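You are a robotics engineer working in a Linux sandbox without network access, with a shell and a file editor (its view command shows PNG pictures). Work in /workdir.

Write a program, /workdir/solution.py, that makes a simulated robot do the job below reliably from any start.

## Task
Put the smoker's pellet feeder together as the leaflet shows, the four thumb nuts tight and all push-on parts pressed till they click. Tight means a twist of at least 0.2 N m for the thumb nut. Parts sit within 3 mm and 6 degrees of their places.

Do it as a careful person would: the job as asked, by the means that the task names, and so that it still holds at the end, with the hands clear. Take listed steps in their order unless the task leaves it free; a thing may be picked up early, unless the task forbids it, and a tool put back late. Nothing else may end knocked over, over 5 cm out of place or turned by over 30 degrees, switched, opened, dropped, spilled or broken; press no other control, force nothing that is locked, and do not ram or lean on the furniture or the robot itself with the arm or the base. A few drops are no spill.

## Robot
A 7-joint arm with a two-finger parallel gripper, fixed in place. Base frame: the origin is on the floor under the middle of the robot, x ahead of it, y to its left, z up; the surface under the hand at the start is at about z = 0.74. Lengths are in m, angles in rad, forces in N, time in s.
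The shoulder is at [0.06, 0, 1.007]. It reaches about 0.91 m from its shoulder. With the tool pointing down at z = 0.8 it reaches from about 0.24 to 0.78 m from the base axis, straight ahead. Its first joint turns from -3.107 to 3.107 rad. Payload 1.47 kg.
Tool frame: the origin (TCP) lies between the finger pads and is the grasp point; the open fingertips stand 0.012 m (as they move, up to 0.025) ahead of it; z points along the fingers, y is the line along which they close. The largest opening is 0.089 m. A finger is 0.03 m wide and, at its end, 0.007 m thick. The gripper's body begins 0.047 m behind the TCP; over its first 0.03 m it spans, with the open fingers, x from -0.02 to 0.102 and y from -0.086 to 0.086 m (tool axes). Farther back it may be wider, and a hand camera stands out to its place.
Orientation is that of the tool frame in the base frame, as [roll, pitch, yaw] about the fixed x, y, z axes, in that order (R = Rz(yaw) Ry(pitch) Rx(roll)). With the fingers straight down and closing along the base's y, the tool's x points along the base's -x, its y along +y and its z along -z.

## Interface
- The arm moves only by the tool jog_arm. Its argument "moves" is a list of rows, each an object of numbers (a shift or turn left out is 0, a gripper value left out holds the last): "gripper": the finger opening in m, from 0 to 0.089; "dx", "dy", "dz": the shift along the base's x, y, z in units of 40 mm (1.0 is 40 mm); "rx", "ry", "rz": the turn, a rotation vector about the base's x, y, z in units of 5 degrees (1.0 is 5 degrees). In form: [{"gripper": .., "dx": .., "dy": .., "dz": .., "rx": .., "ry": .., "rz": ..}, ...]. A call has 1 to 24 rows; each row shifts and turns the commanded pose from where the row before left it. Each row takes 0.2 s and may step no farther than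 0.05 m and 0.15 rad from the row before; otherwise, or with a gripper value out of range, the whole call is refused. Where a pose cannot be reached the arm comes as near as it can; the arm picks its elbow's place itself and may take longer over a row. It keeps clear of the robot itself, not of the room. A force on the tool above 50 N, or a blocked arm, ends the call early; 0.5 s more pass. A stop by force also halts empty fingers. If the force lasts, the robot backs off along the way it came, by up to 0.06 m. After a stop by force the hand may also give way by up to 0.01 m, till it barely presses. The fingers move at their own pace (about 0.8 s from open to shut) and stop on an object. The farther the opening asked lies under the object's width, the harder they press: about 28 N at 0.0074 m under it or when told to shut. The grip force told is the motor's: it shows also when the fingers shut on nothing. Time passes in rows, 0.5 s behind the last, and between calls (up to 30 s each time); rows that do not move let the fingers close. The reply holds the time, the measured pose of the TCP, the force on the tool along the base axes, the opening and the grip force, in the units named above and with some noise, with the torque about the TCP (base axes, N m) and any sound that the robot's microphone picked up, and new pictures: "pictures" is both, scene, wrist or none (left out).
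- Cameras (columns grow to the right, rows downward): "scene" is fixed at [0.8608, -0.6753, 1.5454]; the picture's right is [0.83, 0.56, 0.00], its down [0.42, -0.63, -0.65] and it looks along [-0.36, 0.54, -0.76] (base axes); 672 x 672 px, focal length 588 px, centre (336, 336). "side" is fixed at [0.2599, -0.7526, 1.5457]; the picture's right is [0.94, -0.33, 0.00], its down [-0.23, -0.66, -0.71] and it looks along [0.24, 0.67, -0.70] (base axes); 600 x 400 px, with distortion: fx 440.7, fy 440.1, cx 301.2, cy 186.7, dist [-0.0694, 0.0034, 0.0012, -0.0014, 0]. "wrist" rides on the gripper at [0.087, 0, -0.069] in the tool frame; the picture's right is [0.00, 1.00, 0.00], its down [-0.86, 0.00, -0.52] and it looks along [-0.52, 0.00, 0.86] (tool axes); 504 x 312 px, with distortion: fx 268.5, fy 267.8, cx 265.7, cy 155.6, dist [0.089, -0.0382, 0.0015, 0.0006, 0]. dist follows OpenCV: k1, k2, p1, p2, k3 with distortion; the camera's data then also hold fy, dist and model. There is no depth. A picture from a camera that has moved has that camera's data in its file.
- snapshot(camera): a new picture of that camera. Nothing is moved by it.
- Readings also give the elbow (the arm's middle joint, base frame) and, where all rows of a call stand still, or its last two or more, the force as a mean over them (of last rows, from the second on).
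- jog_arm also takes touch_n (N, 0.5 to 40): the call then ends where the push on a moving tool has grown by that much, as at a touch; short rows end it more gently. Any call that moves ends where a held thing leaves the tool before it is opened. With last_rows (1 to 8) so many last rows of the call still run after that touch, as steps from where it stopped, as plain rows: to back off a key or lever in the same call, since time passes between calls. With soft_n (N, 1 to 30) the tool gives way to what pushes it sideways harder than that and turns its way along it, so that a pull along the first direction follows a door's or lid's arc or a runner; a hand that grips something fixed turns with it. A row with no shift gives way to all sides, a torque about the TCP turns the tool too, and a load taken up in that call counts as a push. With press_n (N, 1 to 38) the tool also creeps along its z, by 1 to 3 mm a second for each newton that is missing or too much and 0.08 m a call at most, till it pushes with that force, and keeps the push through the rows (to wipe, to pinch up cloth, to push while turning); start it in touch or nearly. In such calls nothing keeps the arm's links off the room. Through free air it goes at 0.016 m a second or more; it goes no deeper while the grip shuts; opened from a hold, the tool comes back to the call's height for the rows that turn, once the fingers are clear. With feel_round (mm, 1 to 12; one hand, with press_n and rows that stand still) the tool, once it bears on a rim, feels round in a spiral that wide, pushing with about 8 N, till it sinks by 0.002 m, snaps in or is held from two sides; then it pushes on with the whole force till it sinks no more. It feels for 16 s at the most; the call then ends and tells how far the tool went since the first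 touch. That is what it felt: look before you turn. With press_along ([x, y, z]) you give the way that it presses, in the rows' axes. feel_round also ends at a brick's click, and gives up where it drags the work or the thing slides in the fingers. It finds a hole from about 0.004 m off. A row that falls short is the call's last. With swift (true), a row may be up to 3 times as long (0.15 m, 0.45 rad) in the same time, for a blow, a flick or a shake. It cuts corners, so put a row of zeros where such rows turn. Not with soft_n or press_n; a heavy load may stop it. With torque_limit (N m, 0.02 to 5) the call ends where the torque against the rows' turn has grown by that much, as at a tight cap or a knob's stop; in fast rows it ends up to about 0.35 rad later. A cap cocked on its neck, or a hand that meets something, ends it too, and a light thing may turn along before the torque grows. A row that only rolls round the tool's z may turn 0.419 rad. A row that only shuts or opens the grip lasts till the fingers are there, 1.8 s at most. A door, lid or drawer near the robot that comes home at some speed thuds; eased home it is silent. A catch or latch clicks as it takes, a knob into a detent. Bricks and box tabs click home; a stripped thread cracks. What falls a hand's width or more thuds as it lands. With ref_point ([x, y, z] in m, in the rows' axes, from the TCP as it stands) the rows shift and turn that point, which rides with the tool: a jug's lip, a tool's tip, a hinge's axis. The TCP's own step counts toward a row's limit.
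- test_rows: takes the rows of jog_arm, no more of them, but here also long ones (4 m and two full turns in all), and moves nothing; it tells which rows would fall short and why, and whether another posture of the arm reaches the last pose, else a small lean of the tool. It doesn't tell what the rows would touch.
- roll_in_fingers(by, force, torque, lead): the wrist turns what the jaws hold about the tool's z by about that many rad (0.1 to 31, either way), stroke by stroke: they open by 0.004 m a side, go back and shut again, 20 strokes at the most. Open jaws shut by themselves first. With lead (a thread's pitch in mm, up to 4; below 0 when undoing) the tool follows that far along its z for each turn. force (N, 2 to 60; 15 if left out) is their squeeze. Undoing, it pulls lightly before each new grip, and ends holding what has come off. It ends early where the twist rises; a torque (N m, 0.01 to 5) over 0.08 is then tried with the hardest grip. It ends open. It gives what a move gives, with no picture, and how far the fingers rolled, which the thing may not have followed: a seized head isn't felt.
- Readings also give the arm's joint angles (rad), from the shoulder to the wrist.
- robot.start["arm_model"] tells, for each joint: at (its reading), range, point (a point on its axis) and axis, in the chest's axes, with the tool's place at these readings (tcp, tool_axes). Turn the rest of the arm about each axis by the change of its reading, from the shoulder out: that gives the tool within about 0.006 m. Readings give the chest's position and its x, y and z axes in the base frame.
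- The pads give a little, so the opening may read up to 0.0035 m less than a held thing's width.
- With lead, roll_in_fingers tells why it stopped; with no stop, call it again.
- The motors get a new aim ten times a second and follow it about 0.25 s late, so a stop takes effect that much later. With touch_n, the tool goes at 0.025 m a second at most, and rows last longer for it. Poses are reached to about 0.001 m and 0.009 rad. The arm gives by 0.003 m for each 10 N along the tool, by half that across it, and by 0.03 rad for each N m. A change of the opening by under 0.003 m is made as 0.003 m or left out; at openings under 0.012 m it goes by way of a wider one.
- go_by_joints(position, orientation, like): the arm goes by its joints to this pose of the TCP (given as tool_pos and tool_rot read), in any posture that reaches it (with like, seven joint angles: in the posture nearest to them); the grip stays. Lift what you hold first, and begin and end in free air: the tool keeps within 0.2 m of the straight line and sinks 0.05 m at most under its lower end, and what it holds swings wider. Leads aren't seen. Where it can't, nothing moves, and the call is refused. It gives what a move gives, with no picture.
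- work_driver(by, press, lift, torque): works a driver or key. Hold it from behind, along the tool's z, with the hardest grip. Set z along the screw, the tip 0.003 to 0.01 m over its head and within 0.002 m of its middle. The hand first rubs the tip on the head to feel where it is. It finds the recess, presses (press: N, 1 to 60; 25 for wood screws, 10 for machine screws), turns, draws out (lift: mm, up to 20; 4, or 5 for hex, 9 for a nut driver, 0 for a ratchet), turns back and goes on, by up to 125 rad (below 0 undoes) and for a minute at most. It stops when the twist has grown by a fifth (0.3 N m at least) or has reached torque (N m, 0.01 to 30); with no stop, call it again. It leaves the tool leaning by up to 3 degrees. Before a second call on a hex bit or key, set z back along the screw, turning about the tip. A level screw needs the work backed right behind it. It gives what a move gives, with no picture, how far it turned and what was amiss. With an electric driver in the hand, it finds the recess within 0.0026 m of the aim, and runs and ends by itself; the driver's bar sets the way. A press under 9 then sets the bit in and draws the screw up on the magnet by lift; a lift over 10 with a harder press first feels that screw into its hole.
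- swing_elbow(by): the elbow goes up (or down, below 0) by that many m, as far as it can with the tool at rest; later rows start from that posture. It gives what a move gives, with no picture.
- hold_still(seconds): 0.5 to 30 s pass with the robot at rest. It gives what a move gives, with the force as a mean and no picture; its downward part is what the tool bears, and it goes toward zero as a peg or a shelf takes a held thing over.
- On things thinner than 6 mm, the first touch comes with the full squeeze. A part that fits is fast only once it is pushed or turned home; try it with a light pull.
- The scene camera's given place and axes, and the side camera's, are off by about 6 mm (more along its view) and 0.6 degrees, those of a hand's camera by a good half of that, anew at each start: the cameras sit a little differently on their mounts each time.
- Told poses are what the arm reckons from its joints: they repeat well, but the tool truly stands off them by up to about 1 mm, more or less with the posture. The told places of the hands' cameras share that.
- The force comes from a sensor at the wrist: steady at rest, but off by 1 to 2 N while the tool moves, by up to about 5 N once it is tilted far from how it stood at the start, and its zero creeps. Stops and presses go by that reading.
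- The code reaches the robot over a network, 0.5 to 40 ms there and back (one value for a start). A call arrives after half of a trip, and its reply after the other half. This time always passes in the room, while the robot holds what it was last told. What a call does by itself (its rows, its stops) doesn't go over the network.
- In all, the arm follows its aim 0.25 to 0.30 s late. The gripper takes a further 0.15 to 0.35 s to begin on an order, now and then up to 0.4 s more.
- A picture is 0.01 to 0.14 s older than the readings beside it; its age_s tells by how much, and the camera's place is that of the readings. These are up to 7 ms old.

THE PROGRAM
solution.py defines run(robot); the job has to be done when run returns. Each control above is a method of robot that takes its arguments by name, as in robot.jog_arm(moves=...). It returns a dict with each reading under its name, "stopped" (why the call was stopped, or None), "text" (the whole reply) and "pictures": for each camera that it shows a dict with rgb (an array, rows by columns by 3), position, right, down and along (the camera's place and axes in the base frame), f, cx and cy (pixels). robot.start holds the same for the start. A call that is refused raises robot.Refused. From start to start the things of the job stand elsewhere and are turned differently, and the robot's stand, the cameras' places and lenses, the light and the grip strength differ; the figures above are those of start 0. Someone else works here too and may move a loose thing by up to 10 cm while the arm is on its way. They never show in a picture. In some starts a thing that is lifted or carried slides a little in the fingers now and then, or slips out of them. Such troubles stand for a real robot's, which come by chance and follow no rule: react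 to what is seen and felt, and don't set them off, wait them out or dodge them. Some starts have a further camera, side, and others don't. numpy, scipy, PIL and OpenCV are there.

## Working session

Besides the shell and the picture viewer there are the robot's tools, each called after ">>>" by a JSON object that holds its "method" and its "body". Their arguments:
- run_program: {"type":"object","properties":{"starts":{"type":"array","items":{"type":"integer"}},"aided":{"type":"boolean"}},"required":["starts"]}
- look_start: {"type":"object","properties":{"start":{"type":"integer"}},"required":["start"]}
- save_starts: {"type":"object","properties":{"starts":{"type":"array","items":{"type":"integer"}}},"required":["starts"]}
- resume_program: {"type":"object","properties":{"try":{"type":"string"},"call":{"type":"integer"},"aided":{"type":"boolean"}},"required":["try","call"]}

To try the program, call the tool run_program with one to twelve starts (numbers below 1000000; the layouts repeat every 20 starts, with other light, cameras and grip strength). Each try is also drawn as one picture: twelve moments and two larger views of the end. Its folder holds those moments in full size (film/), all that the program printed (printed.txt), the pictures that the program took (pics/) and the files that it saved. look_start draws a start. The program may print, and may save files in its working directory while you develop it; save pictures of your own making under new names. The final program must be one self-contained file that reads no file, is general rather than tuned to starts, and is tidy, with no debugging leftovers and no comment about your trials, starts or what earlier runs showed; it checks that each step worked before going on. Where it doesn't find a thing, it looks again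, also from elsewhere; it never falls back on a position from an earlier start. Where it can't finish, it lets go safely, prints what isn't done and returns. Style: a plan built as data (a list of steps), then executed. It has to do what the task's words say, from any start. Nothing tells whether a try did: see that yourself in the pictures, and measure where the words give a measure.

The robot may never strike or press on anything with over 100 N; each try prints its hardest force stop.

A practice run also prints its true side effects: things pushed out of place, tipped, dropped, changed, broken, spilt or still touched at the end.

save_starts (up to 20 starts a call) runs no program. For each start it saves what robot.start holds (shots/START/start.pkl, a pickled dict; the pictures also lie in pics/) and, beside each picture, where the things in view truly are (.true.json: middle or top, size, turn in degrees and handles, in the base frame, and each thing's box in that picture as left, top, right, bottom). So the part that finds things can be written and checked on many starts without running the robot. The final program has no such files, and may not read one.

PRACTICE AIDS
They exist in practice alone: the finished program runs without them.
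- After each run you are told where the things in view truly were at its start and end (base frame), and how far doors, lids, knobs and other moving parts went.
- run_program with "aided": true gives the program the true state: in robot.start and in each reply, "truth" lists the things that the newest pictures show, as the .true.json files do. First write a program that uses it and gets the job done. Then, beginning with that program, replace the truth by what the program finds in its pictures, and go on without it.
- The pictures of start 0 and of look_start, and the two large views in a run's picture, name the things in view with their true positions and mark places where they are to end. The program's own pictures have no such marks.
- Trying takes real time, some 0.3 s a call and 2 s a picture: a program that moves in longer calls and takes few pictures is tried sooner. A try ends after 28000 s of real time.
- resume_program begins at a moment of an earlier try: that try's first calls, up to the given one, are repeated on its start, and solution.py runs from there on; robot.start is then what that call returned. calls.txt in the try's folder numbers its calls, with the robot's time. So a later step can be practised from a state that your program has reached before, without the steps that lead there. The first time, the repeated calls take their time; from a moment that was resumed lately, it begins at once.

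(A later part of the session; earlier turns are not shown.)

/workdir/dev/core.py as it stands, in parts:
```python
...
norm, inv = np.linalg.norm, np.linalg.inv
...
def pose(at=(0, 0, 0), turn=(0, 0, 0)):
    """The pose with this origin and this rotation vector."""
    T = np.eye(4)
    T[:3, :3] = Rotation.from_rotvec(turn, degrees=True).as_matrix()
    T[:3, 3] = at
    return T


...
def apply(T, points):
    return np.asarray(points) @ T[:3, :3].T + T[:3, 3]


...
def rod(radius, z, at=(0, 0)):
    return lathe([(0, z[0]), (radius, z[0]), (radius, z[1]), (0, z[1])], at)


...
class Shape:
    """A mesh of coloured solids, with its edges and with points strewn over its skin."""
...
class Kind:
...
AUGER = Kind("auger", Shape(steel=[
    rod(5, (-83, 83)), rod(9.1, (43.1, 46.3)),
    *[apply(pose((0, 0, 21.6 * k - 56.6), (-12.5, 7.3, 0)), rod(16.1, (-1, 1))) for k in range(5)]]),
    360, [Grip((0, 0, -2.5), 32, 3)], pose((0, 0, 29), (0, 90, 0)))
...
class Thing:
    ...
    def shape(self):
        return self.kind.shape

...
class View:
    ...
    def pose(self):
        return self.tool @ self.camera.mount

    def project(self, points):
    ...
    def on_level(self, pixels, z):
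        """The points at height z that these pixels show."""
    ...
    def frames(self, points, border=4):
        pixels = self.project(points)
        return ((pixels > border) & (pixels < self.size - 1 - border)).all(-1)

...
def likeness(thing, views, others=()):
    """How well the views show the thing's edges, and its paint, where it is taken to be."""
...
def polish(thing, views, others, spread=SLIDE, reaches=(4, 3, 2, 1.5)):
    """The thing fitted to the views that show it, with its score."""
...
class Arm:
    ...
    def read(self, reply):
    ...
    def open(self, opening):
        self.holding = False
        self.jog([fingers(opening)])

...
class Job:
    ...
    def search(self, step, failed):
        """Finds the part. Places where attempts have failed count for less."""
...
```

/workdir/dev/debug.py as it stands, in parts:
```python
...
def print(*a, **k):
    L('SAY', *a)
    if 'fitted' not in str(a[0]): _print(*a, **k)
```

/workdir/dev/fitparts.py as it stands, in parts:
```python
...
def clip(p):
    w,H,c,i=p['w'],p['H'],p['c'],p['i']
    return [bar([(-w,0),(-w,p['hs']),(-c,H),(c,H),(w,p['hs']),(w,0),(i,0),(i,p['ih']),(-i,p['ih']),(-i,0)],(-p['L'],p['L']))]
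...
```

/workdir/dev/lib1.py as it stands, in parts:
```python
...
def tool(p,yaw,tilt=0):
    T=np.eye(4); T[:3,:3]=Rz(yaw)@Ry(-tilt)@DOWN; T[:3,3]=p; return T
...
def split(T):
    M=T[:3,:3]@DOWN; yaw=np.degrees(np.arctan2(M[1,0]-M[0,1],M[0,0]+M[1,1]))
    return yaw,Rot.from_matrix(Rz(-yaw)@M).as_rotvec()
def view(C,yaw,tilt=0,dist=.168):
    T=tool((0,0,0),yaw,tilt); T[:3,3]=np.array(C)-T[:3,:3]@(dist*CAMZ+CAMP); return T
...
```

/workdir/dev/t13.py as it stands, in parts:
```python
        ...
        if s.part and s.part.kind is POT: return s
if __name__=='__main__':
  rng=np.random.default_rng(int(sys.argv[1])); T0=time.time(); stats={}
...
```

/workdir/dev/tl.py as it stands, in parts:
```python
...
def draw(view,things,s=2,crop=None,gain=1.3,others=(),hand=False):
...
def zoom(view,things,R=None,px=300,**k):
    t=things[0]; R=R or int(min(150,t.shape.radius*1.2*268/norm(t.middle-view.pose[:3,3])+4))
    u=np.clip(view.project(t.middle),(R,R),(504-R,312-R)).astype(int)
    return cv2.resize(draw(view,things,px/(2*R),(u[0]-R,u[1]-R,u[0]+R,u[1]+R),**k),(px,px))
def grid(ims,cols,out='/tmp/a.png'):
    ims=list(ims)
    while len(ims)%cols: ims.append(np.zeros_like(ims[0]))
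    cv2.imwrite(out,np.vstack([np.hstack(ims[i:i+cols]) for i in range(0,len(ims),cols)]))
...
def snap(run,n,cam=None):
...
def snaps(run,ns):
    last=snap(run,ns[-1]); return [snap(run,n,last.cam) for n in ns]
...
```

```bash
cd /workdir; dev/dr 021_start16 cowl | head -24; dev/dr 021_start9 guard | head -16; dev/dr 021_start9 grate | head -18; dev/dr 021_start3 clip | head -20
```

```text
== 021_start16 fan cowl
 L1726  approach [841.4 -305.6 739.8] y1.8 t0.0 s0.78 cost 35.4 True 
 L1734  took [841.5 -306.1 739.8] y1.8 t0.0 s0.78 v254  [842 -306 756] -580
 L1737 DROP at row 9 
 L1739 ! dropped on purpose v254  [842 -306 756] -580
 L1749  SEARCH -> [612.2 -302.1 767.6] y-75.5 t90.0 s0.72 v257  [598 -307 767] 1050
 L1756  approach [614.1 -303. 767.6] y-75.3 t90.0 s0.72 cost 6.6 False 
 L1764  took [613.4 -302.9 767.6] y-76.0 t90.7 s0.72 v260  [598 -307 767] 1050
 L1765  PUT DOWN [369.02 -239.64 767.64] 90.00000000000001 
 L1782  approach [368.2 -239. 767.6] y-104.9 t90.0 s0.72 cost 3.7 False 
 L1790  took [367.9 -238.9 767.4] y-105.9 t90.8 s0.72 v264  [352 -235 767] 760
 L1791  PUT DOWN [352.24 -228.75 767.64] 90.00000000000001 
 L1811  approach [352.9 -224.7 767.6] y-104.9 t90.0 s0.72 cost 3.7 False 
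 L1819  took [353. -225.6 768.2] y-106.5 t90.8 s0.72 v269  [337 -221 768] 750
 L1820  PUT DOWN [335.47 -217.86 767.64] 90.00000000000001 
 L1838  approach [333.3 -221.1 767.6] y-104.8 t90.0 s0.72 cost 3.7 False 
 L1846  took [333.2 -221.5 767.6] y-105.8 t90.8 s0.72 v273  [318 -217 768] 750
 L1847  PUT DOWN [335.47 -217.86 767.64] 90.00000000000001 
 L1864  approach [334.9 -219.6 767.6] y-104.5 t90.0 s0.72 cost 3.7 False 
 L1872  took [335.1 -219.3 768. ] y-105.8 t90.8 s0.72 v277  [320 -215 768] 750
 L1873  PUT DOWN [335.47 -217.86 767.64] 90.00000000000001 
 L1890  approach [334.8 -219.2 767.6] y-104.7 t90.0 s0.72 cost 3.7 False 
 L1898  took [335. -219. 767.9] y-105.8 t90.6 s0.72 v281  [320 -215 768] 750
 L1899  PUT DOWN [335.47 -217.86 767.64] 90.00000000000001 
== 021_start9 finger guard
 L1501  approach [549.2 241.8 740.5] y52.7 t0.0 s0.80 cost 7.8 True 
 L1509  took [549.5 241.2 740.8] y53.0 t0.0 s0.80 v261  [549 243 757] -1270
 L1512 DROP at row 4 
 L1514 ! dropped on purpose v261  [549 243 757] -1270
 L1524  SEARCH -> [493. 249.6 764.3] y-147.7 t124.3 s0.79 v264  [501 238 754] -1480
 L1531  approach [492.9 247.8 764.3] y-147.1 t124.3 s0.79 cost 37.6 False 
 L1539  took [492.9 247. 764.9] y-147.8 t124.6 s0.79 v267  [500 237 754] -1470
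 L1540  PUT DOWN [469.66 305. 764.22] 124.12872955698973 
 L1560  approach [491.2 320.4 764.2] y-78.7 t124.1 s0.79 cost 34.6 False 
 L1568  took [490.6 320.2 764. ] y-75.3 t125.1 s0.79 v272  [493 308 754] -390
 L1569  PUT DOWN [486.43 315.89 764.22] 124.12872955698973 
 L1590  approach [492.9 311.7 764.2] y-132.6 t124.1 s0.79 cost 33.6 False 
 L1598  took [493.4 311.1 764.2] y-137.7 t123.3 s0.79 v277  [483 302 754] -720
 L1599  PUT DOWN [486.43 315.89 764.22] 124.12872955698973 
 L1619  approach [486.9 316.2 764.2] y-148.8 t124.1 s0.79 cost 33.3 False 
== 021_start9 burn grate
 L187  approach [521.1 375.1 740.5] y-6.9 t0.0 s0.67 cost 9.5 True 
 L198  took [521.1 374.5 740.3] y-6.7 t0.0 s0.67 v38  [521 376 769] -970
 L201 DROP at row 1 
 L203 ! dropped on purpose v38  [521 376 769] -970
 L213  SEARCH -> [420.6 322.3 767.5] y29.0 t112.3 s0.67 v41  [445 336 756] -370
 L220  approach [420.9 321.6 767.5] y28.3 t112.3 s0.67 cost 3.5 False 
 L228  took [422. 319.4 768.1] y37.5 t112.7 s0.67 v44  [445 335 756] -390
 L229  PUT DOWN [401.3 361.33 767.49] 112.28286520589883 
 L246  approach [401.9 362.1 767.5] y29.6 t112.3 s0.67 cost 3.5 False 
 L257 ! the fingers didn't close on it rightly v48  [425 377 756] -400
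 L263  SEARCH -> [401.2 362. 767.5] y29.6 t112.3 s0.68 v50  [425 377 756] -400
 L270  approach [401.8 361.8 767.5] y29.7 t112.3 s0.68 cost 3.5 False 
 L281 ! the fingers didn't close on it rightly v53  [425 377 756] -400
 L292  unwind 
 L306  unwind 
 L313  SEARCH -> [400.4 361.9 767.5] y29.8 t112.3 s0.66 v63  [425 377 756] -400
 L320  approach [401.6 362.2 767.5] y29.5 t112.3 s0.66 cost 3.5 False 
== 021_start3 coupling clip
 L1008  approach [447.8 -148.7 739.6] y86.8 t0.0 s0.62 cost 37.2 True 
 L1017  took [447.2 -148.8 739.7] y86.5 t0.0 s0.62 v271  [447 -149 750] -930
 L1020 DROP at row 14 
 L1022 ! dropped on purpose v271  [447 -149 750] -930
 L1032  SEARCH -> [490.1 120.3 750.6] y96.1 t90.0 s0.72 v274  [481 119 751] -830
 L1039  approach [491.2 120.6 750.6] y95.6 t90.0 s0.72 cost 41.1 False 
 L1051 ! the fingers didn't close on it rightly v277  [481 119 751] -830
 L1057  SEARCH -> [483.8 119.8 739.6] y97.2 t0.0 s0.69 v279  [481 119 751] -830
 L1064  approach [480.2 119. 739.6] y97.9 t0.0 s0.69 cost 44.2 False 
 L1072  took [481.8 119.4 739.9] y97.5 t0.0 s0.69 v282  [481 119 751] -830
 L1073  PUT DOWN [365.42 162.69 739.62] 0.0 
 L1078  SLIDE [-4.45 0. 1.45] [0.12 -16.61 -0.25] 
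 L1087  unwind 
 L1099  approach [370.6 168.7 739.6] y118.3 t0.0 s0.69 cost 13.5 True 
 L1111 ! the fingers didn't close on it rightly v287  [372 167 752] -620
 L1134  SEARCH -> [365.5 164. 755.5] y-62.0 t118.5 s0.72 v297  [374 167 751] -620
 L1141  approach [365.9 164.1 755.5] y-62.5 t118.5 s0.72 cost 33.4 False 
 L1151  took [361.8 172.6 756.5] y-63.2 t121.7 s0.72 v300  [374 167 751] -620
 L1152  PUT DOWN [365.42 162.69 750.62] 89.99999999999999 
```

```bash
cd /workdir; W=120 dev/lg 021_start9 246 257; W=120 dev/lg 021_start3 1039 1051;  W=120 dev/lg 021_start14 515 545 | grep -v "^ #.*g0" | head -20; cat > dev/v.py <<'E'
from tl import *
import sys
ims=[]
for a in sys.argv[1:]:
    st,n=a.split(':'); s=snap(st if 'start' in st else '021_start'+st,int(n)); p=s.held or s.part
    ims.append(zoom(s.view,[p],R=int(min(150,p.shape.radius*2.0*268/norm(p.middle-s.view.pose[:3,3])+10)),px=330,others=s.things))
    cv2.putText(ims[-1],a,(4,14),0,0.5,(255,255,0),1)
grid(ims,4)
E
dev/r v.py 9:44 9:47 9:48 3:276 3:277 3:282 3:287 3:300
```

```text
 approach burn grate [401.9 362.1 767.5] y29.6 t112.3 s0.67 cost 3.5 False
 #149 287.7 [440.9 385.4 802.4] y209.8 l0.3 F [0.5,0.0,-0.2] Mz 0.0 w26.0 g0 j1.2,0.5,-0.4 
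 feel [0.25 -0.32 -35. ] 5
 #150 290.0 [441.3 385. 767. ] y209.8 l0.3 F [0.4,0.1,0.2] Mz 0.0 w26.0 g0 j1.1,0.6,-0.4 
 #151 291.0 [441.3 385.1 767.3] y209.8 l0.3 F [0.4,-0.1,-0.1] Mz 0.0 w26.0 g0 j1.1,0.6,-0.4 
 shut
 #152 292.3 [441.3 385.2 767.3] y209.8 l0.8 F [0.9,-0.3,-0.3] Mz 0.01 w12.1 g28 j1.2,0.6,-0.4 
 look 48 call 153 truth [425. 377. 756.] -40.0
 open 26
 #154 293.8 [441.3 385.2 767.3] y209.8 l0.8 F [0.3,-0.5,-0.2] Mz 0.0 w26.0 g0 j1.2,0.6,-0.4 
 #155 295.5 [441. 385.6 812.3] y209.8 l0.8 F [0.5,-0.1,-0.4] Mz -0.01 w26.0 g0 j1.2,0.5,-0.4 
TROUBLE the fingers didn't close on it rightly
 approach coupling clip [491.2 120.6 750.6] y95.6 t90.0 s0.72 cost 41.1 False
 #730 1224.9 [465.3 118.3 805.8] y187.4 l21.5 F [0.2,-0.4,-0.5] Mz 0.02 w45.5 g0 j-0.6,0.1,0.7 
 #731 1226.0 [465.2 118.6 804.5] y187.3 l21.5 F [0.1,0.0,-0.5] Mz 0.0 w45.5 g0 j-0.5,0.1,0.7 
 feel [12.74 0.51 -32.59] 5
 #732 1228.4 [478.2 119.6 772. ] y187.4 l21.5 F [0.3,-0.1,-0.2] Mz 0.0 w45.5 g0 j-0.5,0.3,0.6 
 #733 1229.3 [478. 119.7 772.1] y187.3 l21.5 F [0.5,0.1,0.1] Mz -0.01 w45.5 g0 j-0.5,0.3,0.6 
 shut
 #734 1230.7 [478. 119.7 772. ] y187.4 l21.5 F [0.4,0.0,0.1] Mz 0.0 w32.4 g27 j-0.5,0.3,0.6 
 look 277 call 735 truth [481. 119. 751.] -83.0
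 open 46
 #736 1232.2 [478. 119.7 772.1] y187.3 l21.5 F [0.5,-0.1,0.0] Mz 0.01 w46.4 g0 j-0.5,0.3,0.6 
 #737 1233.9 [461. 118.8 814. ] y187.4 l21.5 F [0.4,-0.1,-0.4] Mz 0.0 w46.4 g0 j-0.6,0.0,0.8 
TROUBLE the fingers didn't close on it rightly
TROUBLE dropped on purpose
TROUBLE it slipped out of the fingers
AFTER
 look 128 call 345 truth [693. 148. 764.] -100.0
 search
 look 129 call 348 truth [693. 148. 764.] -100.0
 look 130 call 350 truth [693. 148. 764.] -100.0
 SEARCH -> trough cover [692.3 148.9 744.7] y-99.9 t4.5 s0.80
 look 131 call 352 truth [693. 148. 764.] -100.0
 seen trough cover [691.9 148.3 744.7] y-100.0 t4.5 s0.79
 look 132 call 354 truth [693. 148. 764.] -100.0
 seen trough cover [692.2 148.5 744.7] y-99.9 t4.5 s0.74
 approach trough cover [692.2 148.5 744.7] y-99.9 t4.5 s0.80 cost 6.8 False
 feel [-0.2 -0.26 -35. ] 5
 shut
 #358 674.2 [693.4 149.2 777.4] y259.9 l0.6 F [0.5,0.2,0.1] Mz 0.01 w46.1 g28 j0.4,0.9,-0.2 
 look 133 call 359 truth [693. 148. 764.] -100.0
 open 58.6
TROUBLE the fingers didn't close on it rightly
 search
```

View /tmp/a.png

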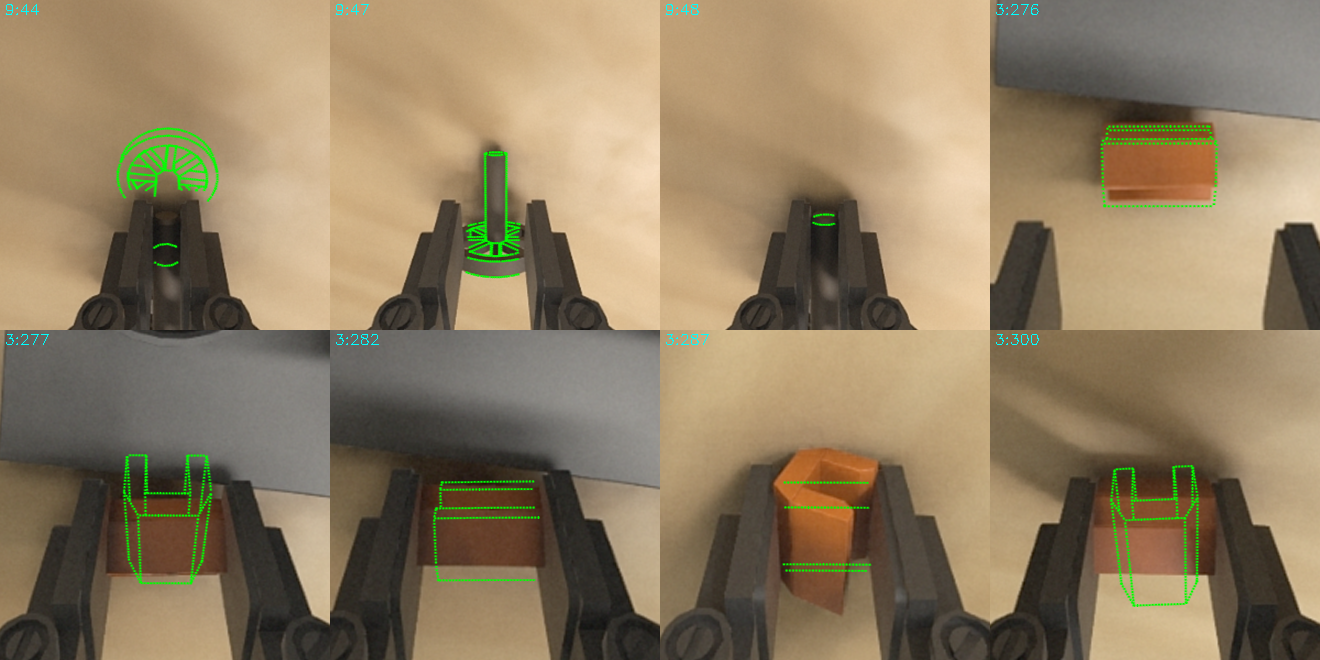

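```bash
cd /workdir; python3 - <<'E'
import glob,re,collections
W=collections.defaultdict(list)
for f in glob.glob('runs/0[12][901]_start*/log.txt'):
    L=open(f).read().split('\n')
    for i,l in enumerate(L):
        if l.startswith('STEP'): name=l[5:].split(' cpu')[0]
        if l.strip()=='shut' and i+1<len(L):
            m=re.search(r' w(-?[\d.]+)',L[i+1])
            if m: W[name].append(float(m.group(1)))
for k,v in W.items():
    c=collections.Counter(round(x*2)/2 for x in v); print(k,sorted(c.items()))
E
```

```text
fire pot [(58.5, 1), (59.0, 20), (59.5, 14), (60.0, 10)]
igniter [(0.0, 4), (15.5, 7), (16.0, 27), (21.5, 3)]
burn grate [(11.5, 3), (12.0, 39)]
auger [(0.0, 1), (29.0, 1), (29.5, 1), (30.5, 12), (31.0, 25), (31.5, 25)]
bearing cap [(0.0, 1), (18.0, 2), (40.0, 38)]
trough cover [(40.0, 1), (44.5, 1), (45.0, 25), (45.5, 2), (46.0, 9)]
thumb nut [(0.0, 2), (13.0, 1), (25.0, 5), (25.5, 54), (26.0, 72), (26.5, 2)]
gear motor [(44.0, 2), (54.5, 5), (55.0, 3), (55.5, 16), (56.0, 2)]
coupling clip [(22.0, 22), (22.5, 1), (25.5, 1), (32.0, 13), (32.5, 1)]
cooling fan [(13.5, 9), (14.0, 9)]
fan cowl [(54.0, 4), (54.5, 4), (55.0, 5), (55.5, 8), (56.0, 6)]
feed throat [(0.0, 3), (56.0, 6), (56.5, 3), (57.0, 6), (57.5, 3), (58.0, 2)]
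finger guard [(12.5, 3), (13.0, 15), (49.0, 2), (49.5, 5), (51.0, 2)]
```

```bash
cd /workdir; cat > dev/t14.py <<'E'
from tl import *
import re,sys
def drops():
    out=[]
    for d in sorted(glob.glob('/workdir/runs/021_start*'),key=lambda d:int(d.split('start')[1])):
        L=open(d+'/log.txt').read().split('\n'); run=d.split('/')[-1]; pend=None
        for i,l in enumerate(L):
            if l in('BEFORE','AFTER'): pend=l
            if l.startswith('STEP'): name=l[5:].split(' cpu')[0]
            if l.startswith('  look') and pend:
                n=int(l.split()[1])
                if pend=='BEFORE': b=n
                else: out.append((run,name,b,n))
                pend=None
    return out
def change(a,b):
    px=np.stack(np.meshgrid(np.arange(504),np.arange(312)),-1)
    m=a.project(b.on_level(px,770)).astype(np.float32)
    t=cv2.remap(a.tone,m,None,cv2.INTER_LINEAR,borderMode=cv2.BORDER_REPLICATE)
    k=np.ones((3,3)); d=np.maximum(np.maximum(b.tone-cv2.dilate(t,k),cv2.erode(t,k)-b.tone),0)
    return norm(d/(0.25,0.08,0.1),axis=2)
if __name__=='__main__':
    ims=[]
    for run,name,b,a in drops():
        if (run.split('start')[1],name.split()[-1]) not in [('2','igniter'),('2','cap'),('14','igniter'),('3','igniter'),('9','auger'),('8','fan')]: continue
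        A,B=snap(run,b).view,snap(run,a).view; print(run,name,b,a,(A.tool[:3,3]-B.tool[:3,3]))
        ims+=[B.rgb[...,::-1].astype(np.uint8)[20:290,80:430],np.uint8(np.clip(change(A,B)*120,0,255))[20:290,80:430,None].repeat(3,2)]
    grid(ims,4)
E
dev/r t14.py
```

```text
021_start2 igniter 22 26 [0.1 0.1 0.3]
021_start2 bearing cap 254 258 [-0.6  0.3 -1.5]
021_start3 igniter 29 33 [-0.2 -0.7  0.4]
021_start8 cooling fan 285 289 [ 0.9 -0.1 -0.1]
021_start9 auger 100 104 [-0.4 -0.9  0.1]
021_start14 igniter 22 26 [ 0.3 -0.9 -0.4]
```

View /tmp/a.png

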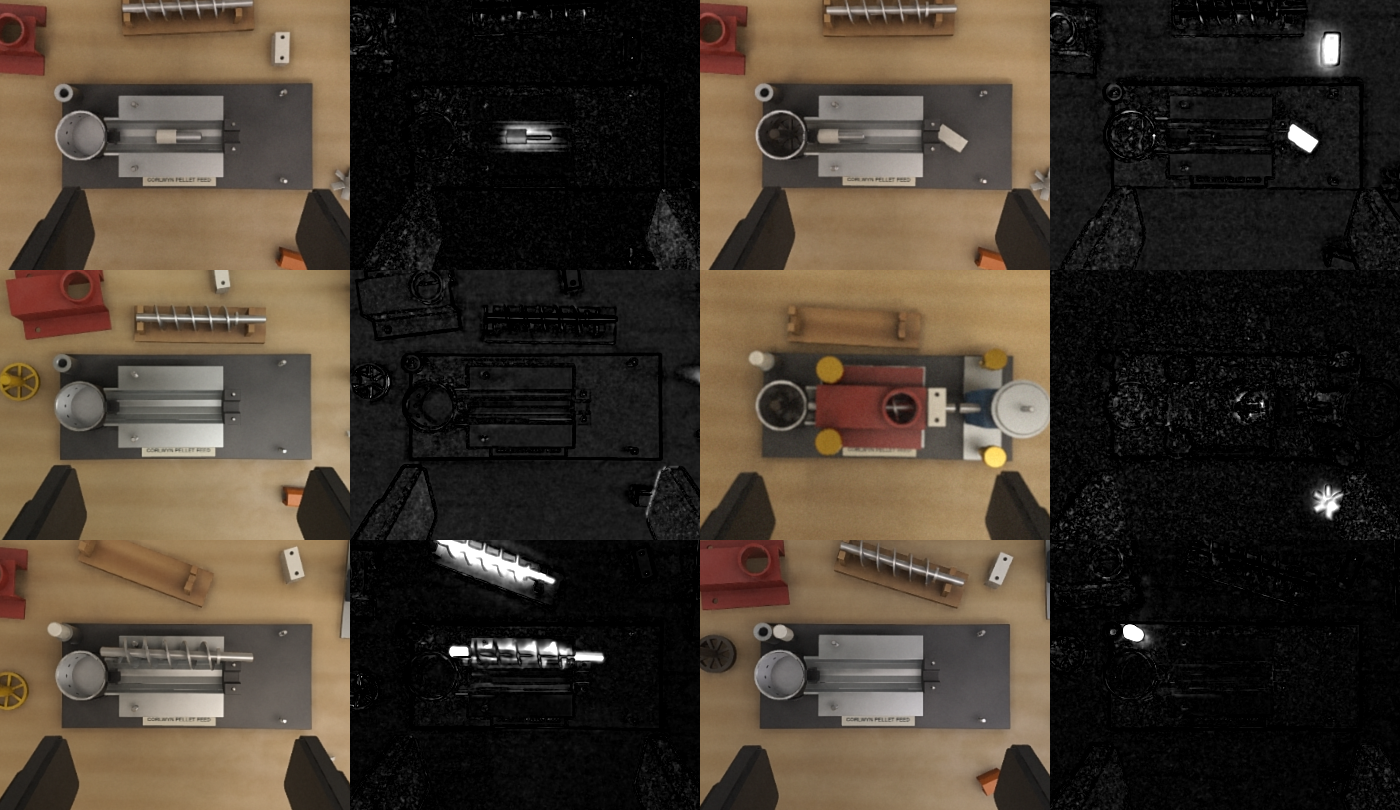

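```bash
cd /workdir; grep -h "^found auger" runs/0[12][901]_start*/log.txt | awk '{print $NF}' | sort | uniq -c | tr '\n' ' '; grep "^found auger" runs/021_start1/log.txt; W=120 dev/lg 021_start1 216 223; grep -h "approach auger" runs/0[12][90]_start*/log.txt | awk '{print $(NF-3)}' | sort | uniq -c | tr '\n' ' '; echo; dev/dr 021_start8 auger | head -12;  dev/dr 021_start16 auger | head -12; dev/dr 021_start0 auger | head -12; dev/r v.py 1:42 1:43 1:53 0:57 16:42 27:42 8:42 9:107
```

```text
      1 s0.53       1 s0.56       2 s0.59       3 s0.61       4 s0.62       7 s0.63       5 s0.64       7 s0.65       2 s0.66 found auger [718.5 -33.6 769. ] y-90.2 t90.0 s0.53
STEP auger cpu 130 t 250.7
 #125 256.0 [718.6 -31.5 904.1] y89.7 l0.1 F [0.0,0.6,0.2] Mz 0.0 w46.0 g0 j-0.2,0.7,0.2 
 look 42 call 126 truth [719. -12. 769.] -90.0
 seen auger [719.1 -33.2 769. ] y-90.3 t90.0 s0.54
 #127 258.4 [719.4 -30.9 840.1] y89.7 l0.2 F [0.5,0.7,0.4] Mz 0.01 w46.0 g0 j-0.2,0.8,0.2 
 look 43 call 128 truth [719. -12. 769.] -90.0
 seen auger [719. -33. 769.] y-90.2 t90.0 s0.49
 approach auger [719. -33. 769.] y-90.2 t90.0 s0.53 cost 14.5 True
      1 s0.56       1 s0.59       3 s0.62       5 s0.63       2 s0.64       6 s0.65       1 s0.66 
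== 021_start8 auger
 L193  approach [683.8 44.6 769.4] y-90.0 t90.0 s0.61 cost 15.9 True 
 L202  took [682.9 45.2 770. ] y-90.1 t90.0 s0.61 v37  [683 47 769] -900
 L205 DROP at row 1 
 L207 ! dropped on purpose v37  [683 47 769] -900
 L217  SEARCH -> [681. 41.6 769.4] y-90.7 t90.0 s0.59 v40  [683 44 769] -910
 L227  approach [681.1 39.2 769.4] y89.0 t90.0 s0.59 cost 18.4 True 
 L235  took [679.8 39.6 770. ] y88.2 t90.0 s0.59 v44  [681 44 769] -910
 L241  SLIDE [0. 0.08 0.64] [-0.01 0. -1.26] 
 L245 ! the housing isn't where it was v46  [564 4 830] 890
 L246  PUT DOWN [679.84 39.58 770.02] 89.99999999999999 
 L264  SEARCH -> [679.9 41.4 769.4] y-92.6 t90.0 s0.62 v49  [682 44 769] -920
== 021_start16 auger
 L199  approach [741.1 18.5 768.8] y-90.9 t90.0 s0.65 cost 14.5 True 
 L207  took [740.5 18.3 769. ] y-91.0 t90.0 s0.65 v37  [741 19 769] -910
 L210 DROP at row 5 
 L212 ! dropped on purpose v37  [741 19 769] -910
 L222  SEARCH -> [676.3 -36.4 755.7] y146.3 t90.0 s0.59 v40  [674 -40 755] -1240
 L229  approach [677. -36.1 755.7] y146.1 t90.0 s0.59 cost 21.9 True 
 L237  took [677.2 -36.2 755.5] y146.0 t90.0 s0.59 v43  [674 -40 755] -1240
 L266  SLIDE [1.86 0.08 -1.56] [-0.01 -3.01 0.58] 
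 L310 ! it doesn't go into its seat v47  [569 -1 829] -900
 L311  PUT DOWN [677.2 -36.15 755.48] 90.00000000000001 
 L316  SLIDE [-1.29 0. 0.14] [0.01 -4.63 -0.09] 
== 021_start0 auger
 L300  approach [706.9 36.4 769. ] y-105.4 t90.0 s0.66 cost 14.5 True 
 L309  took [706.8 36.9 769.6] y-105.5 t90.0 s0.66 v59  [707 37 769] -1050
 L312 DROP at row 1 
 L314 ! dropped on purpose v59  [707 37 769] -1050
 L324  SEARCH -> [705.9 34.4 769. ] y73.6 t90.0 s0.59 v62  [706 36 769] -1060
 L326  unwind 
 L338  approach [705.2 31.4 769. ] y-106.5 t90.0 s0.59 cost 14.5 True 
 L346  took [705.2 31.7 769.5] y-106.5 t90.0 s0.59 v66  [706 36 769] -1060
 L379 ! it isn't seen to sit in its seat v69  [570 4 812] -900
 L385  SEARCH -> [570.7 -0.6 812. ] y-90.1 t90.0 s0.73 v71  [570 4 812] -900
 L392  approach [570.5 -0.6 812. ] y-90.1 t90.0 s0.73 cost 21.8 True 
```

View /tmp/a.png

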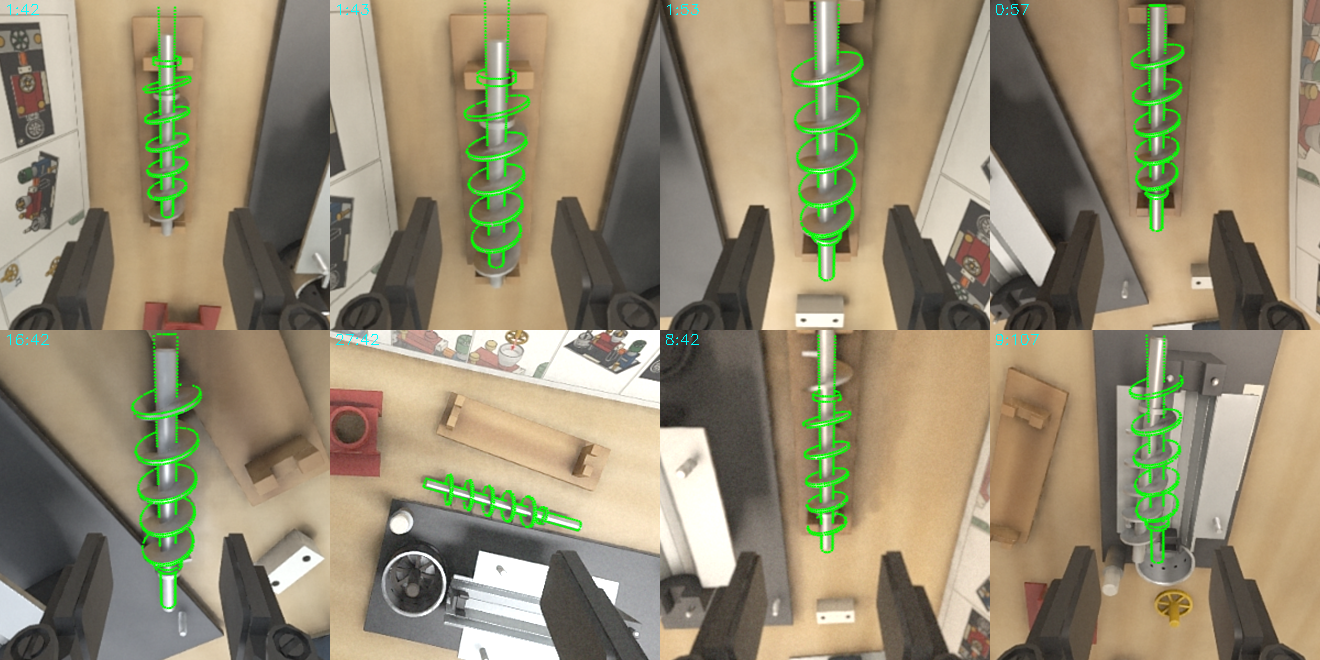

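```bash
cd /workdir; cat > dev/v2.py <<'E'
from tl import *
import sys
ims=[]
for a in sys.argv[1:]:
    st,n=a.split(':'); s=snap(st if 'start' in st else '021_start'+st,int(n)); p=s.held or s.part; v=s.view
    R=int(min(150,p.shape.radius*1.1*268/norm(p.middle-v.pose[:3,3])+4)); u=np.clip(v.project(p.middle),(R,R),(504-R,312-R)).astype(int)
    ims.append(cv2.resize(draw(v,[],440/(2*R),(u[0]-R,u[1]-R,u[0]+R,u[1]+R),gain=1.1),(440,440)))
    cv2.putText(ims[-1],a,(4,14),0,0.5,(255,255,0),1)
grid(ims,3)
E
dev/r v2.py 1:53 16:41 0:70 0:71 27:39 16:39
```

```text
(no output)
```

View /tmp/a.png

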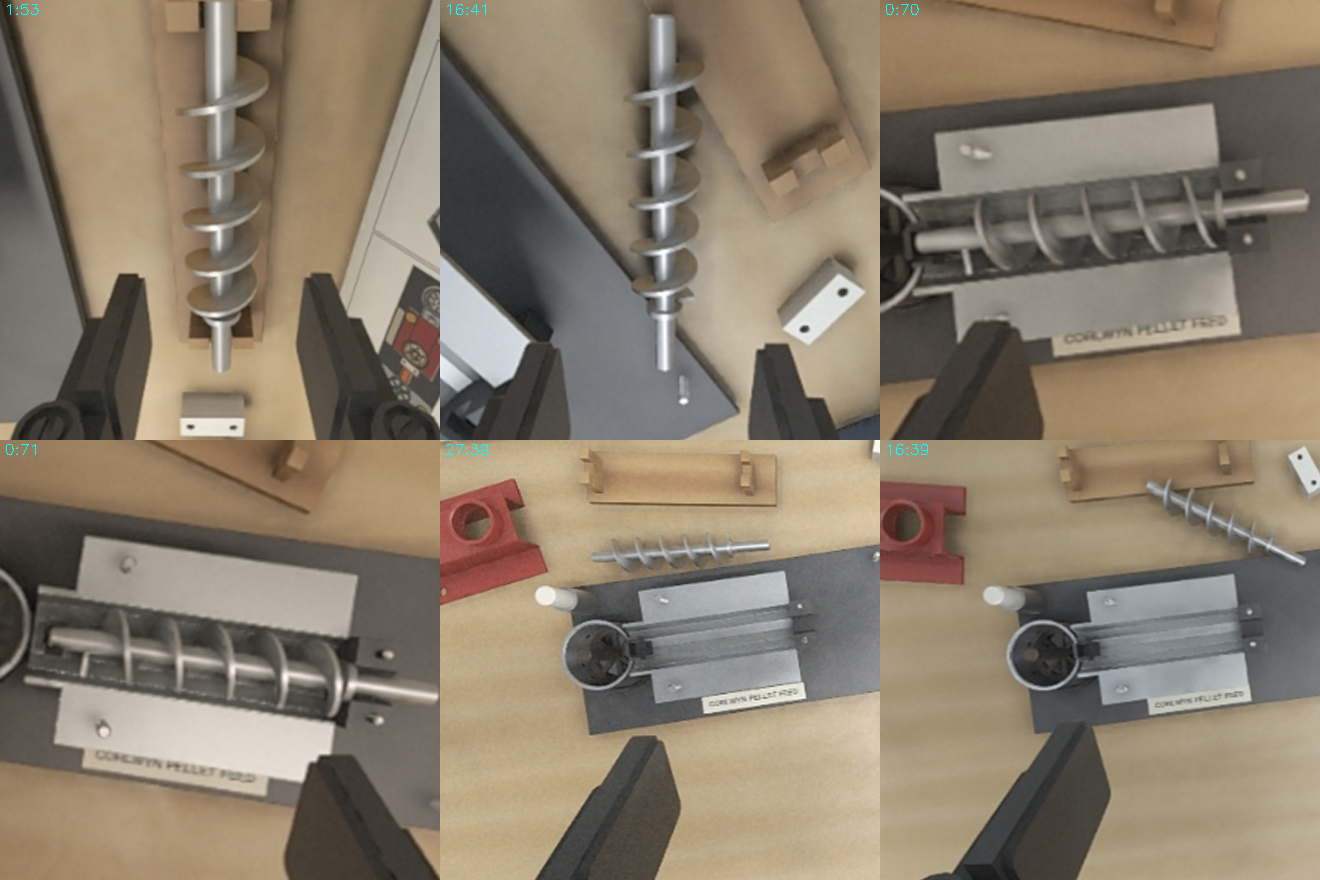

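```bash
cd /workdir; cat > dev/t15.py <<'E'
from tl import *
import re,sys
def flight(inner,outer,z,pitch,start,thick=2):
    section=np.array([(inner,0,-thick/2),(outer,0,-thick/2),(outer,0,thick/2),(inner,0,thick/2)])
    return np.array([apply(pose((0,0,h),(0,0,(start+360*(h-z[0])/pitch)%360)),section) for h in np.linspace(*z,91)])
def make(p):
    z0,z1,top,pitch,r,th,c0,c1,cr,e0,e1=p
    return Kind('auger',Shape(steel=[rod(5,(e0,e1)),rod(cr,(c0,c1)),flight(5,r,(z0,z1),pitch,180+360*(z0-top)/pitch,th)]),360,AUGER.grips,AUGER.stand)
def data(runs):
    D=[]
    for run in runs:
        L=open(f'/workdir/runs/{run}/log.txt').read().split('\n'); i=next(k for k,l in enumerate(L) if l.startswith('STEP auger'))
        ns=[int(l.split()[1]) for l in L[i:i+70] if l.startswith('  look')]
        S=snaps(run,ns[:2]); D.append(([s.view for s in S],S[-1].part.pose,S[-1].things))
        S=snaps(run,[12,13,14,15,ns[0]])[:-1]; D[-1][0].extend(s.view for s in S if s.view.frames(D[-1][1][:3,3],40))
    return D
if __name__=='__main__':
    D=data(['020_start%d'%k for k in (12,13,14,15,17)]); print([len(d[0]) for d in D])
    print('old',[np.round(polish(Thing(AUGER,T),V,o).score,2) for V,T,o in D])
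    p=np.array([-65,43,-54.5,21.6,16.1,2,43.1,46.3,9.1,-83,83.]); st=np.array([2,2,.6,.15,.4,.4,.6,.6,.5,.7,.7])
    def f(p):
        k=make(p); return np.mean([likeness(Thing(k,T),V,())[0] for V,T,o in D])
    for it in range(4):
        k=make(p); P=[polish(Thing(k,T),V,o) for V,T,o in D]; D=[(V,q.pose,o) for (V,T,o),q in zip(D,P)]; b=f(p); print(p,b,[round(q.score,2) for q in P],flush=True)
        for i in range(len(p)):
            for sg in (1,-1):
                for _ in range(4):
                    q=p.copy(); q[i]+=sg*st[i]; v=f(q)
                    if v>b: p,b=q,v
                    else: break
        st*=0.7
    print(p,b); k=make(p)
    grid([zoom(v,[Thing(k,D[j][1])],px=440,gain=1.1) for j,v in ((0,D[0][0][0]),(1,D[1][0][1]),(2,D[2][0][-1]))],3)
E
dev/r t15.py
```

```text
[5, 4, 5, 5, 3]
old [np.float64(0.63), np.float64(0.64), np.float64(0.63), np.float64(0.65), np.float64(0.65)]
[-65.   43.  -54.5  21.6  16.1   2.   43.1  46.3   9.1 -83.   83. ] 0.7067620552899095 [np.float64(0.69), np.float64(0.69), np.float64(0.69), np.float64(0.68), np.float64(0.66)]
[-65.   43.  -54.5  21.6  16.1   2.4  43.1  46.3   9.1 -83.   83.7] 0.711105652097766 [np.float64(0.7), np.float64(0.68), np.float64(0.69), np.float64(0.68), np.float64(0.66)]
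[-65.    43.   -54.5   21.6   16.1    2.4   43.1   46.3    9.1  -83.49  83.7 ] 0.7110580662348049 [np.float64(0.7), np.float64(0.68), np.float64(0.69), np.float64(0.68), np.float64(0.65)]
[-65.    43.   -54.5   21.6   16.1    2.4   43.1   46.3    9.1  -83.49  83.7 ] 0.7107421170110346 [np.float64(0.7), np.float64(0.68), np.float64(0.69), np.float64(0.68), np.float64(0.65)]
[-65.    43.   -54.5   21.6   16.1    2.4   43.1   46.3    8.93 -83.49  83.7 ] 0.7112683503148146
```

View /tmp/a.png

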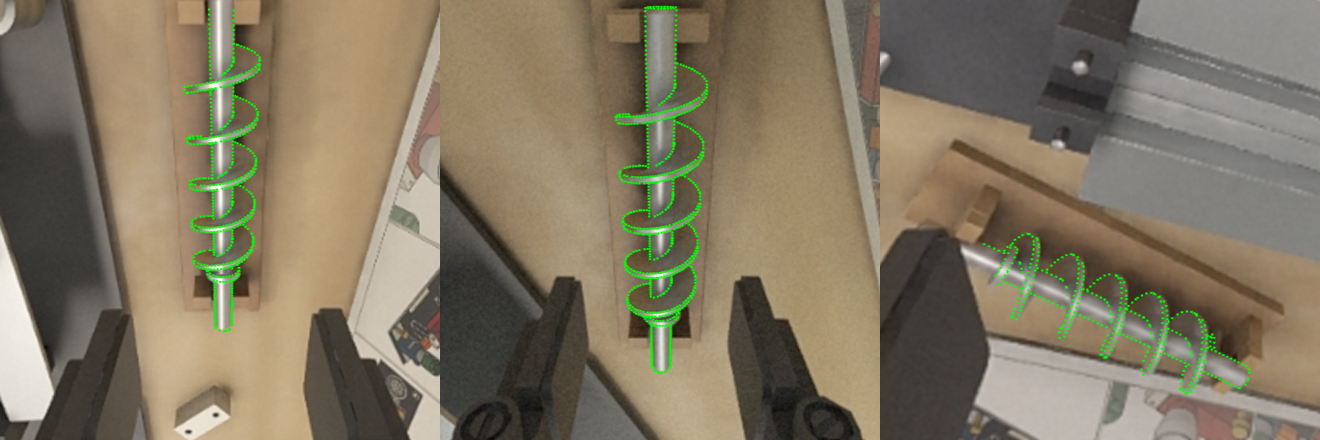

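```bash
cd /workdir; dev/dr 021_start9 cap | head -9; dev/dr 021_start26 motor | head -12; dev/dr 021_start5 motor | head -24; dev/dr 021_start13 pot | head -12
```

```text
== 021_start9 bearing cap
 L585  approach [718.9 -141.7 740.5] y105.6 t0.0 s0.77 cost 10.0 True 
 L593  took [718.3 -141.9 740.8] y105.5 t0.0 s0.77 v117  [719 -141 749] -740
 L596 DROP at row 4 
 L598 ! dropped on purpose v117  [719 -141 749] -740
 L608  SEARCH -> [738. -162.6 740.5] y60.9 t0.0 s0.72 v120  [739 -162 749] 610
 L615  approach [738.6 -163.3 740.5] y61.0 t0.0 s0.72 cost 11.6 True 
 L625  took [739.5 -163.7 741.1] y61.4 t0.0 s0.72 v123  [740 -162 749] 610
 L659 ! it didn't click v125  [571 -53 839] 900
== 021_start26 gear motor
 L494  approach [674.6 -251.6 739.2] y-91.6 t0.0 s0.76 cost 3.4 True 
 L503  took [674.5 -251.6 739.2] y-91.6 t0.0 s0.76 v83  [675 -242 803] -920
 L506 DROP at row 2 
 L508 ! dropped on purpose v83  [675 -242 803] -920
 L518  SEARCH -> [654. -279.1 770.4] y-146.0 t86.5 s0.59 v86  [654 -340 785] -1500
 L525  approach [652. -277.4 770.4] y-146.4 t86.5 s0.59 cost 20.7 False 
 L533  took [652.1 -277.7 771.3] y-149.2 t86.6 s0.59 v89  [654 -340 785] -1510
 L534  PUT DOWN [267.65 -297.26 764.16] 88.42191567729755 
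 L540 ! the arm was stopped on its way v90  [219 -381 820] -1250
 L541  PUT DOWN [652.09 -277.67 771.33] 86.64067903930736 
 L550 ! the arm was stopped on its way v91  [651 -377 836] -970
== 021_start5 gear motor
 L680  approach [697.9 -264.7 739.5] y-87.4 t0.0 s0.74 cost 6.0 True 
 L688  took [697.5 -265.4 739.3] y-87.2 t0.0 s0.74 v117  [697 -256 803] -880
 L691 DROP at row 1 
 L693 ! dropped on purpose v117  [697 -256 803] -880
 L703  SEARCH -> [659.8 -267.3 764.5] y-88.2 t88.4 s0.60 v120  [662 -330 776] -880
 L710  approach [659.3 -266.8 764.5] y-88.2 t88.4 s0.60 cost 35.7 False 
 L721 ! the fingers didn't close on it rightly v123  [661 -329 776] -890
 L727  SEARCH -> [658.9 -266.9 764.5] y-87.9 t88.4 s0.69 v125  [662 -329 776] -880
 L734  approach [659.6 -266.2 764.5] y-88.1 t88.4 s0.69 cost 8.8 False 
 L743  took [658.8 -266.4 764.8] y-100.4 t88.4 s0.69 v128  [661 -329 776] -880
 L744  PUT DOWN [310.86 251.73 764.48] 88.42191567729755 
 L770  SEARCH -> [369.3 14.9 763.7] y9.7 t65.4 s0.75 v138  [319 5 776] -1690
 L774 ! it isn't where it was v139  [319 5 776] -1690
 L780  SEARCH -> [380.4 16.9 764.5] y-169.1 t88.4 s0.72 v141  [319 5 776] -1690
 L782  unwind 
 L791  approach [380.3 17.3 764.5] y-169.0 t88.4 s0.72 cost 28.0 False 
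 L796 ! the arm doesn't get there v143  [319 5 776] -1690
 L798  unwind 
 L805  SEARCH -> [380.3 17.1 764.5] y-169.0 t88.4 s0.71 v145  [319 5 776] -1690
 L807  unwind 
 L816  approach [380.4 17.3 764.5] y-169.0 t88.4 s0.71 cost 28.0 False 
 L821 ! the arm doesn't get there v147  [319 5 776] -1690
 L823  unwind 
== 021_start13 fire pot
 L66  approach [446.3 228.4 740.2] y-5.5 t0.0 s0.71 cost 7.9 True 
 L76  took [446.5 229. 740.9] y-8.1 t0.0 s0.71 v19  [446 228 761] -1150
 L79 DROP at row 2 
 L81 ! dropped on purpose v19  [446 228 761] -1150
 L91  SEARCH -> [416.6 258.7 782.2] y-175.0 t180.0 s0.73 v22  [416 259 761] -1090
 L98  approach [416.7 259.3 782.2] y-175.2 t180.0 s0.73 cost 28.0 False 
 L107  took [416.1 258.8 782.4] y-170.4 t179.9 s0.73 v25  [417 259 761] -1090
 L108  PUT DOWN [372.15 270.38 770.1 ] 90.00000000000003 
 L128  approach [406.7 295.6 770.1] y127.4 t90.0 s0.73 cost 34.6 False 
 L136  took [407.2 295.3 769.4] y126.5 t90.2 s0.73 v30  [391 282 770] -530
 L137  PUT DOWN [372.15 270.38 740.24] 0.0 
```

```bash
cd /workdir; dev/r v2.py 9:115 9:121 9:122 26:86 26:89 26:90 >/dev/null; W=140 dev/lg 021_start13 137 146;  W=140 dev/lg 021_start26 534 540; W=190 dev/lg 021_start5 782 796 | grep -v look
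```

```text
 PUT DOWN [372.15 270.38 740.24] 0.0
 feel [0. 0. 30.] 13
 #84 220.5 [381.9 276.8 814.2] y218.1 l55.3 F [-0.5,-0.6,-1.6] Mz 0.04 w59.1 g28 j2.2,-0.4,-1.6 
 unwind
 #85 222.8 [381.9 276.9 1100.1] y218.2 l55.3 F [-0.7,-0.6,-1.9] Mz 0.02 w59.1 g28 j1.2,-0.8,-0.5 
TROUBLE a move was refused: it found no way there; nothing moved
 PUT DOWN [407.18 295.26 769.36] 90.22216423859803
 feel [0. 0. 30.] 13
 #86 224.8 [382.1 277.2 1130.4] y218.2 l55.3 F [-0.5,-0.4,-1.7] Mz 0.02 w59.1 g28 j1.3,-0.9,-0.5 
 unwind
 PUT DOWN [267.65 -297.26 764.16] 88.42191567729755
 feel [0. 0. 30.] 13
 #313 589.2 [654.5 -384.1 822.5] y91.0 l9.8 F [-0.1,0.2,-3.2] Mz 0.0 w55.7 g27 j-0.4,1.0,-0.2 
 #314 592.9 [213.7 -390.1 877.6] y59.9 l9.4 F [0.1,0.2,-6.0] Mz 0.0 w55.7 g27 j-0.6,-0.2,-0.6 
 look 90 call 315 truth [219. -381. 820.] -125.0
 #316 595.4 [218.7 -401.9 840.7] y59.8 l9.9 F [-0.1,-0.3,0.6] Mz 0.01 w54.8 g6 j-0.6,-0.0,-0.6 S6: the force on the tool passed its limit at
TROUBLE the arm was stopped on its way
 unwind
 #475 854.3 [288. 57.9 1100. ] y195.4 l31.6 F [0.5,0.5,-0.1] Mz -0.02 w70.0 g0 j-0.3,-1.4,0.2 
 #476 856.5 [540.7 0.3 1100. ] y180.1 l31.6 F [0.4,0.3,0.2] Mz -0.02 w70.0 g0 j0.8,-0.5,-0.7 
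 #477 859.2 [312.4 -9.3 934.2] y187.8 l34.0 F [0.6,0.2,0.1] Mz -0.02 w70.0 g0 j0.6,-2.0,-0.9 {'out of reach,approached as far as the arm can': 'row 9 (row 9: joint 2,4 at its end (1 is at th
 seen gear motor [380. 16.8 764.5] y-169.1 t88.4 s0.74
 #479 861.1 [312.4 -9.9 933.1] y187.8 l33.9 F [0.5,0.3,0.0] Mz -0.02 w70.0 g0 j0.6,-2.0,-0.9 {'out of reach,approached as far as the arm can': 'row 1 (row 1: joint 2,4 at its end (1 is at th
 seen gear motor [380.3 17.3 764.5] y-169.0 t88.4 s0.72
 approach gear motor [380.3 17.3 764.5] y-169.0 t88.4 s0.72 cost 28.0 False
 #481 863.0 [311.8 -10.5 931.9] y187.8 l33.9 F [0.5,0.0,0.1] Mz 0.0 w70.0 g0 j0.6,-2.0,-0.9 {'out of reach,approached as far as the arm can': 'row 1 (row 1: joint 2,4 at its end (1 is at the
 #482 863.8 [311.7 -10.5 931.3] y187.7 l33.2 F [0.5,0.2,0.1] Mz -0.01 w70.0 g0 j0.6,-2.0,-0.9 {'out of reach,approached as far as the arm can': 'row 1 (row 1: joint 2,4 at its end (1 is at t
 #483 864.5 [311.6 -10.6 930.2] y187.7 l33.2 F [0.6,0.1,0.1] Mz 0.0 w70.0 g0 j0.6,-2.0,-0.9 {'out of reach,approached as far as the arm can': 'row 1 (row 1: joint 2,4 at its end (1 is at the
 #484 865.3 [312.1 -10.6 928.7] y188.1 l33.1 F [0.7,0.3,0.1] Mz -0.02 w70.0 g0 j0.6,-2.0,-0.9 {'out of reach,approached as far as the arm can': 'row 1 (row 1: joint 2,4 at its end (1 is at t
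TROUBLE the arm doesn't get there
```

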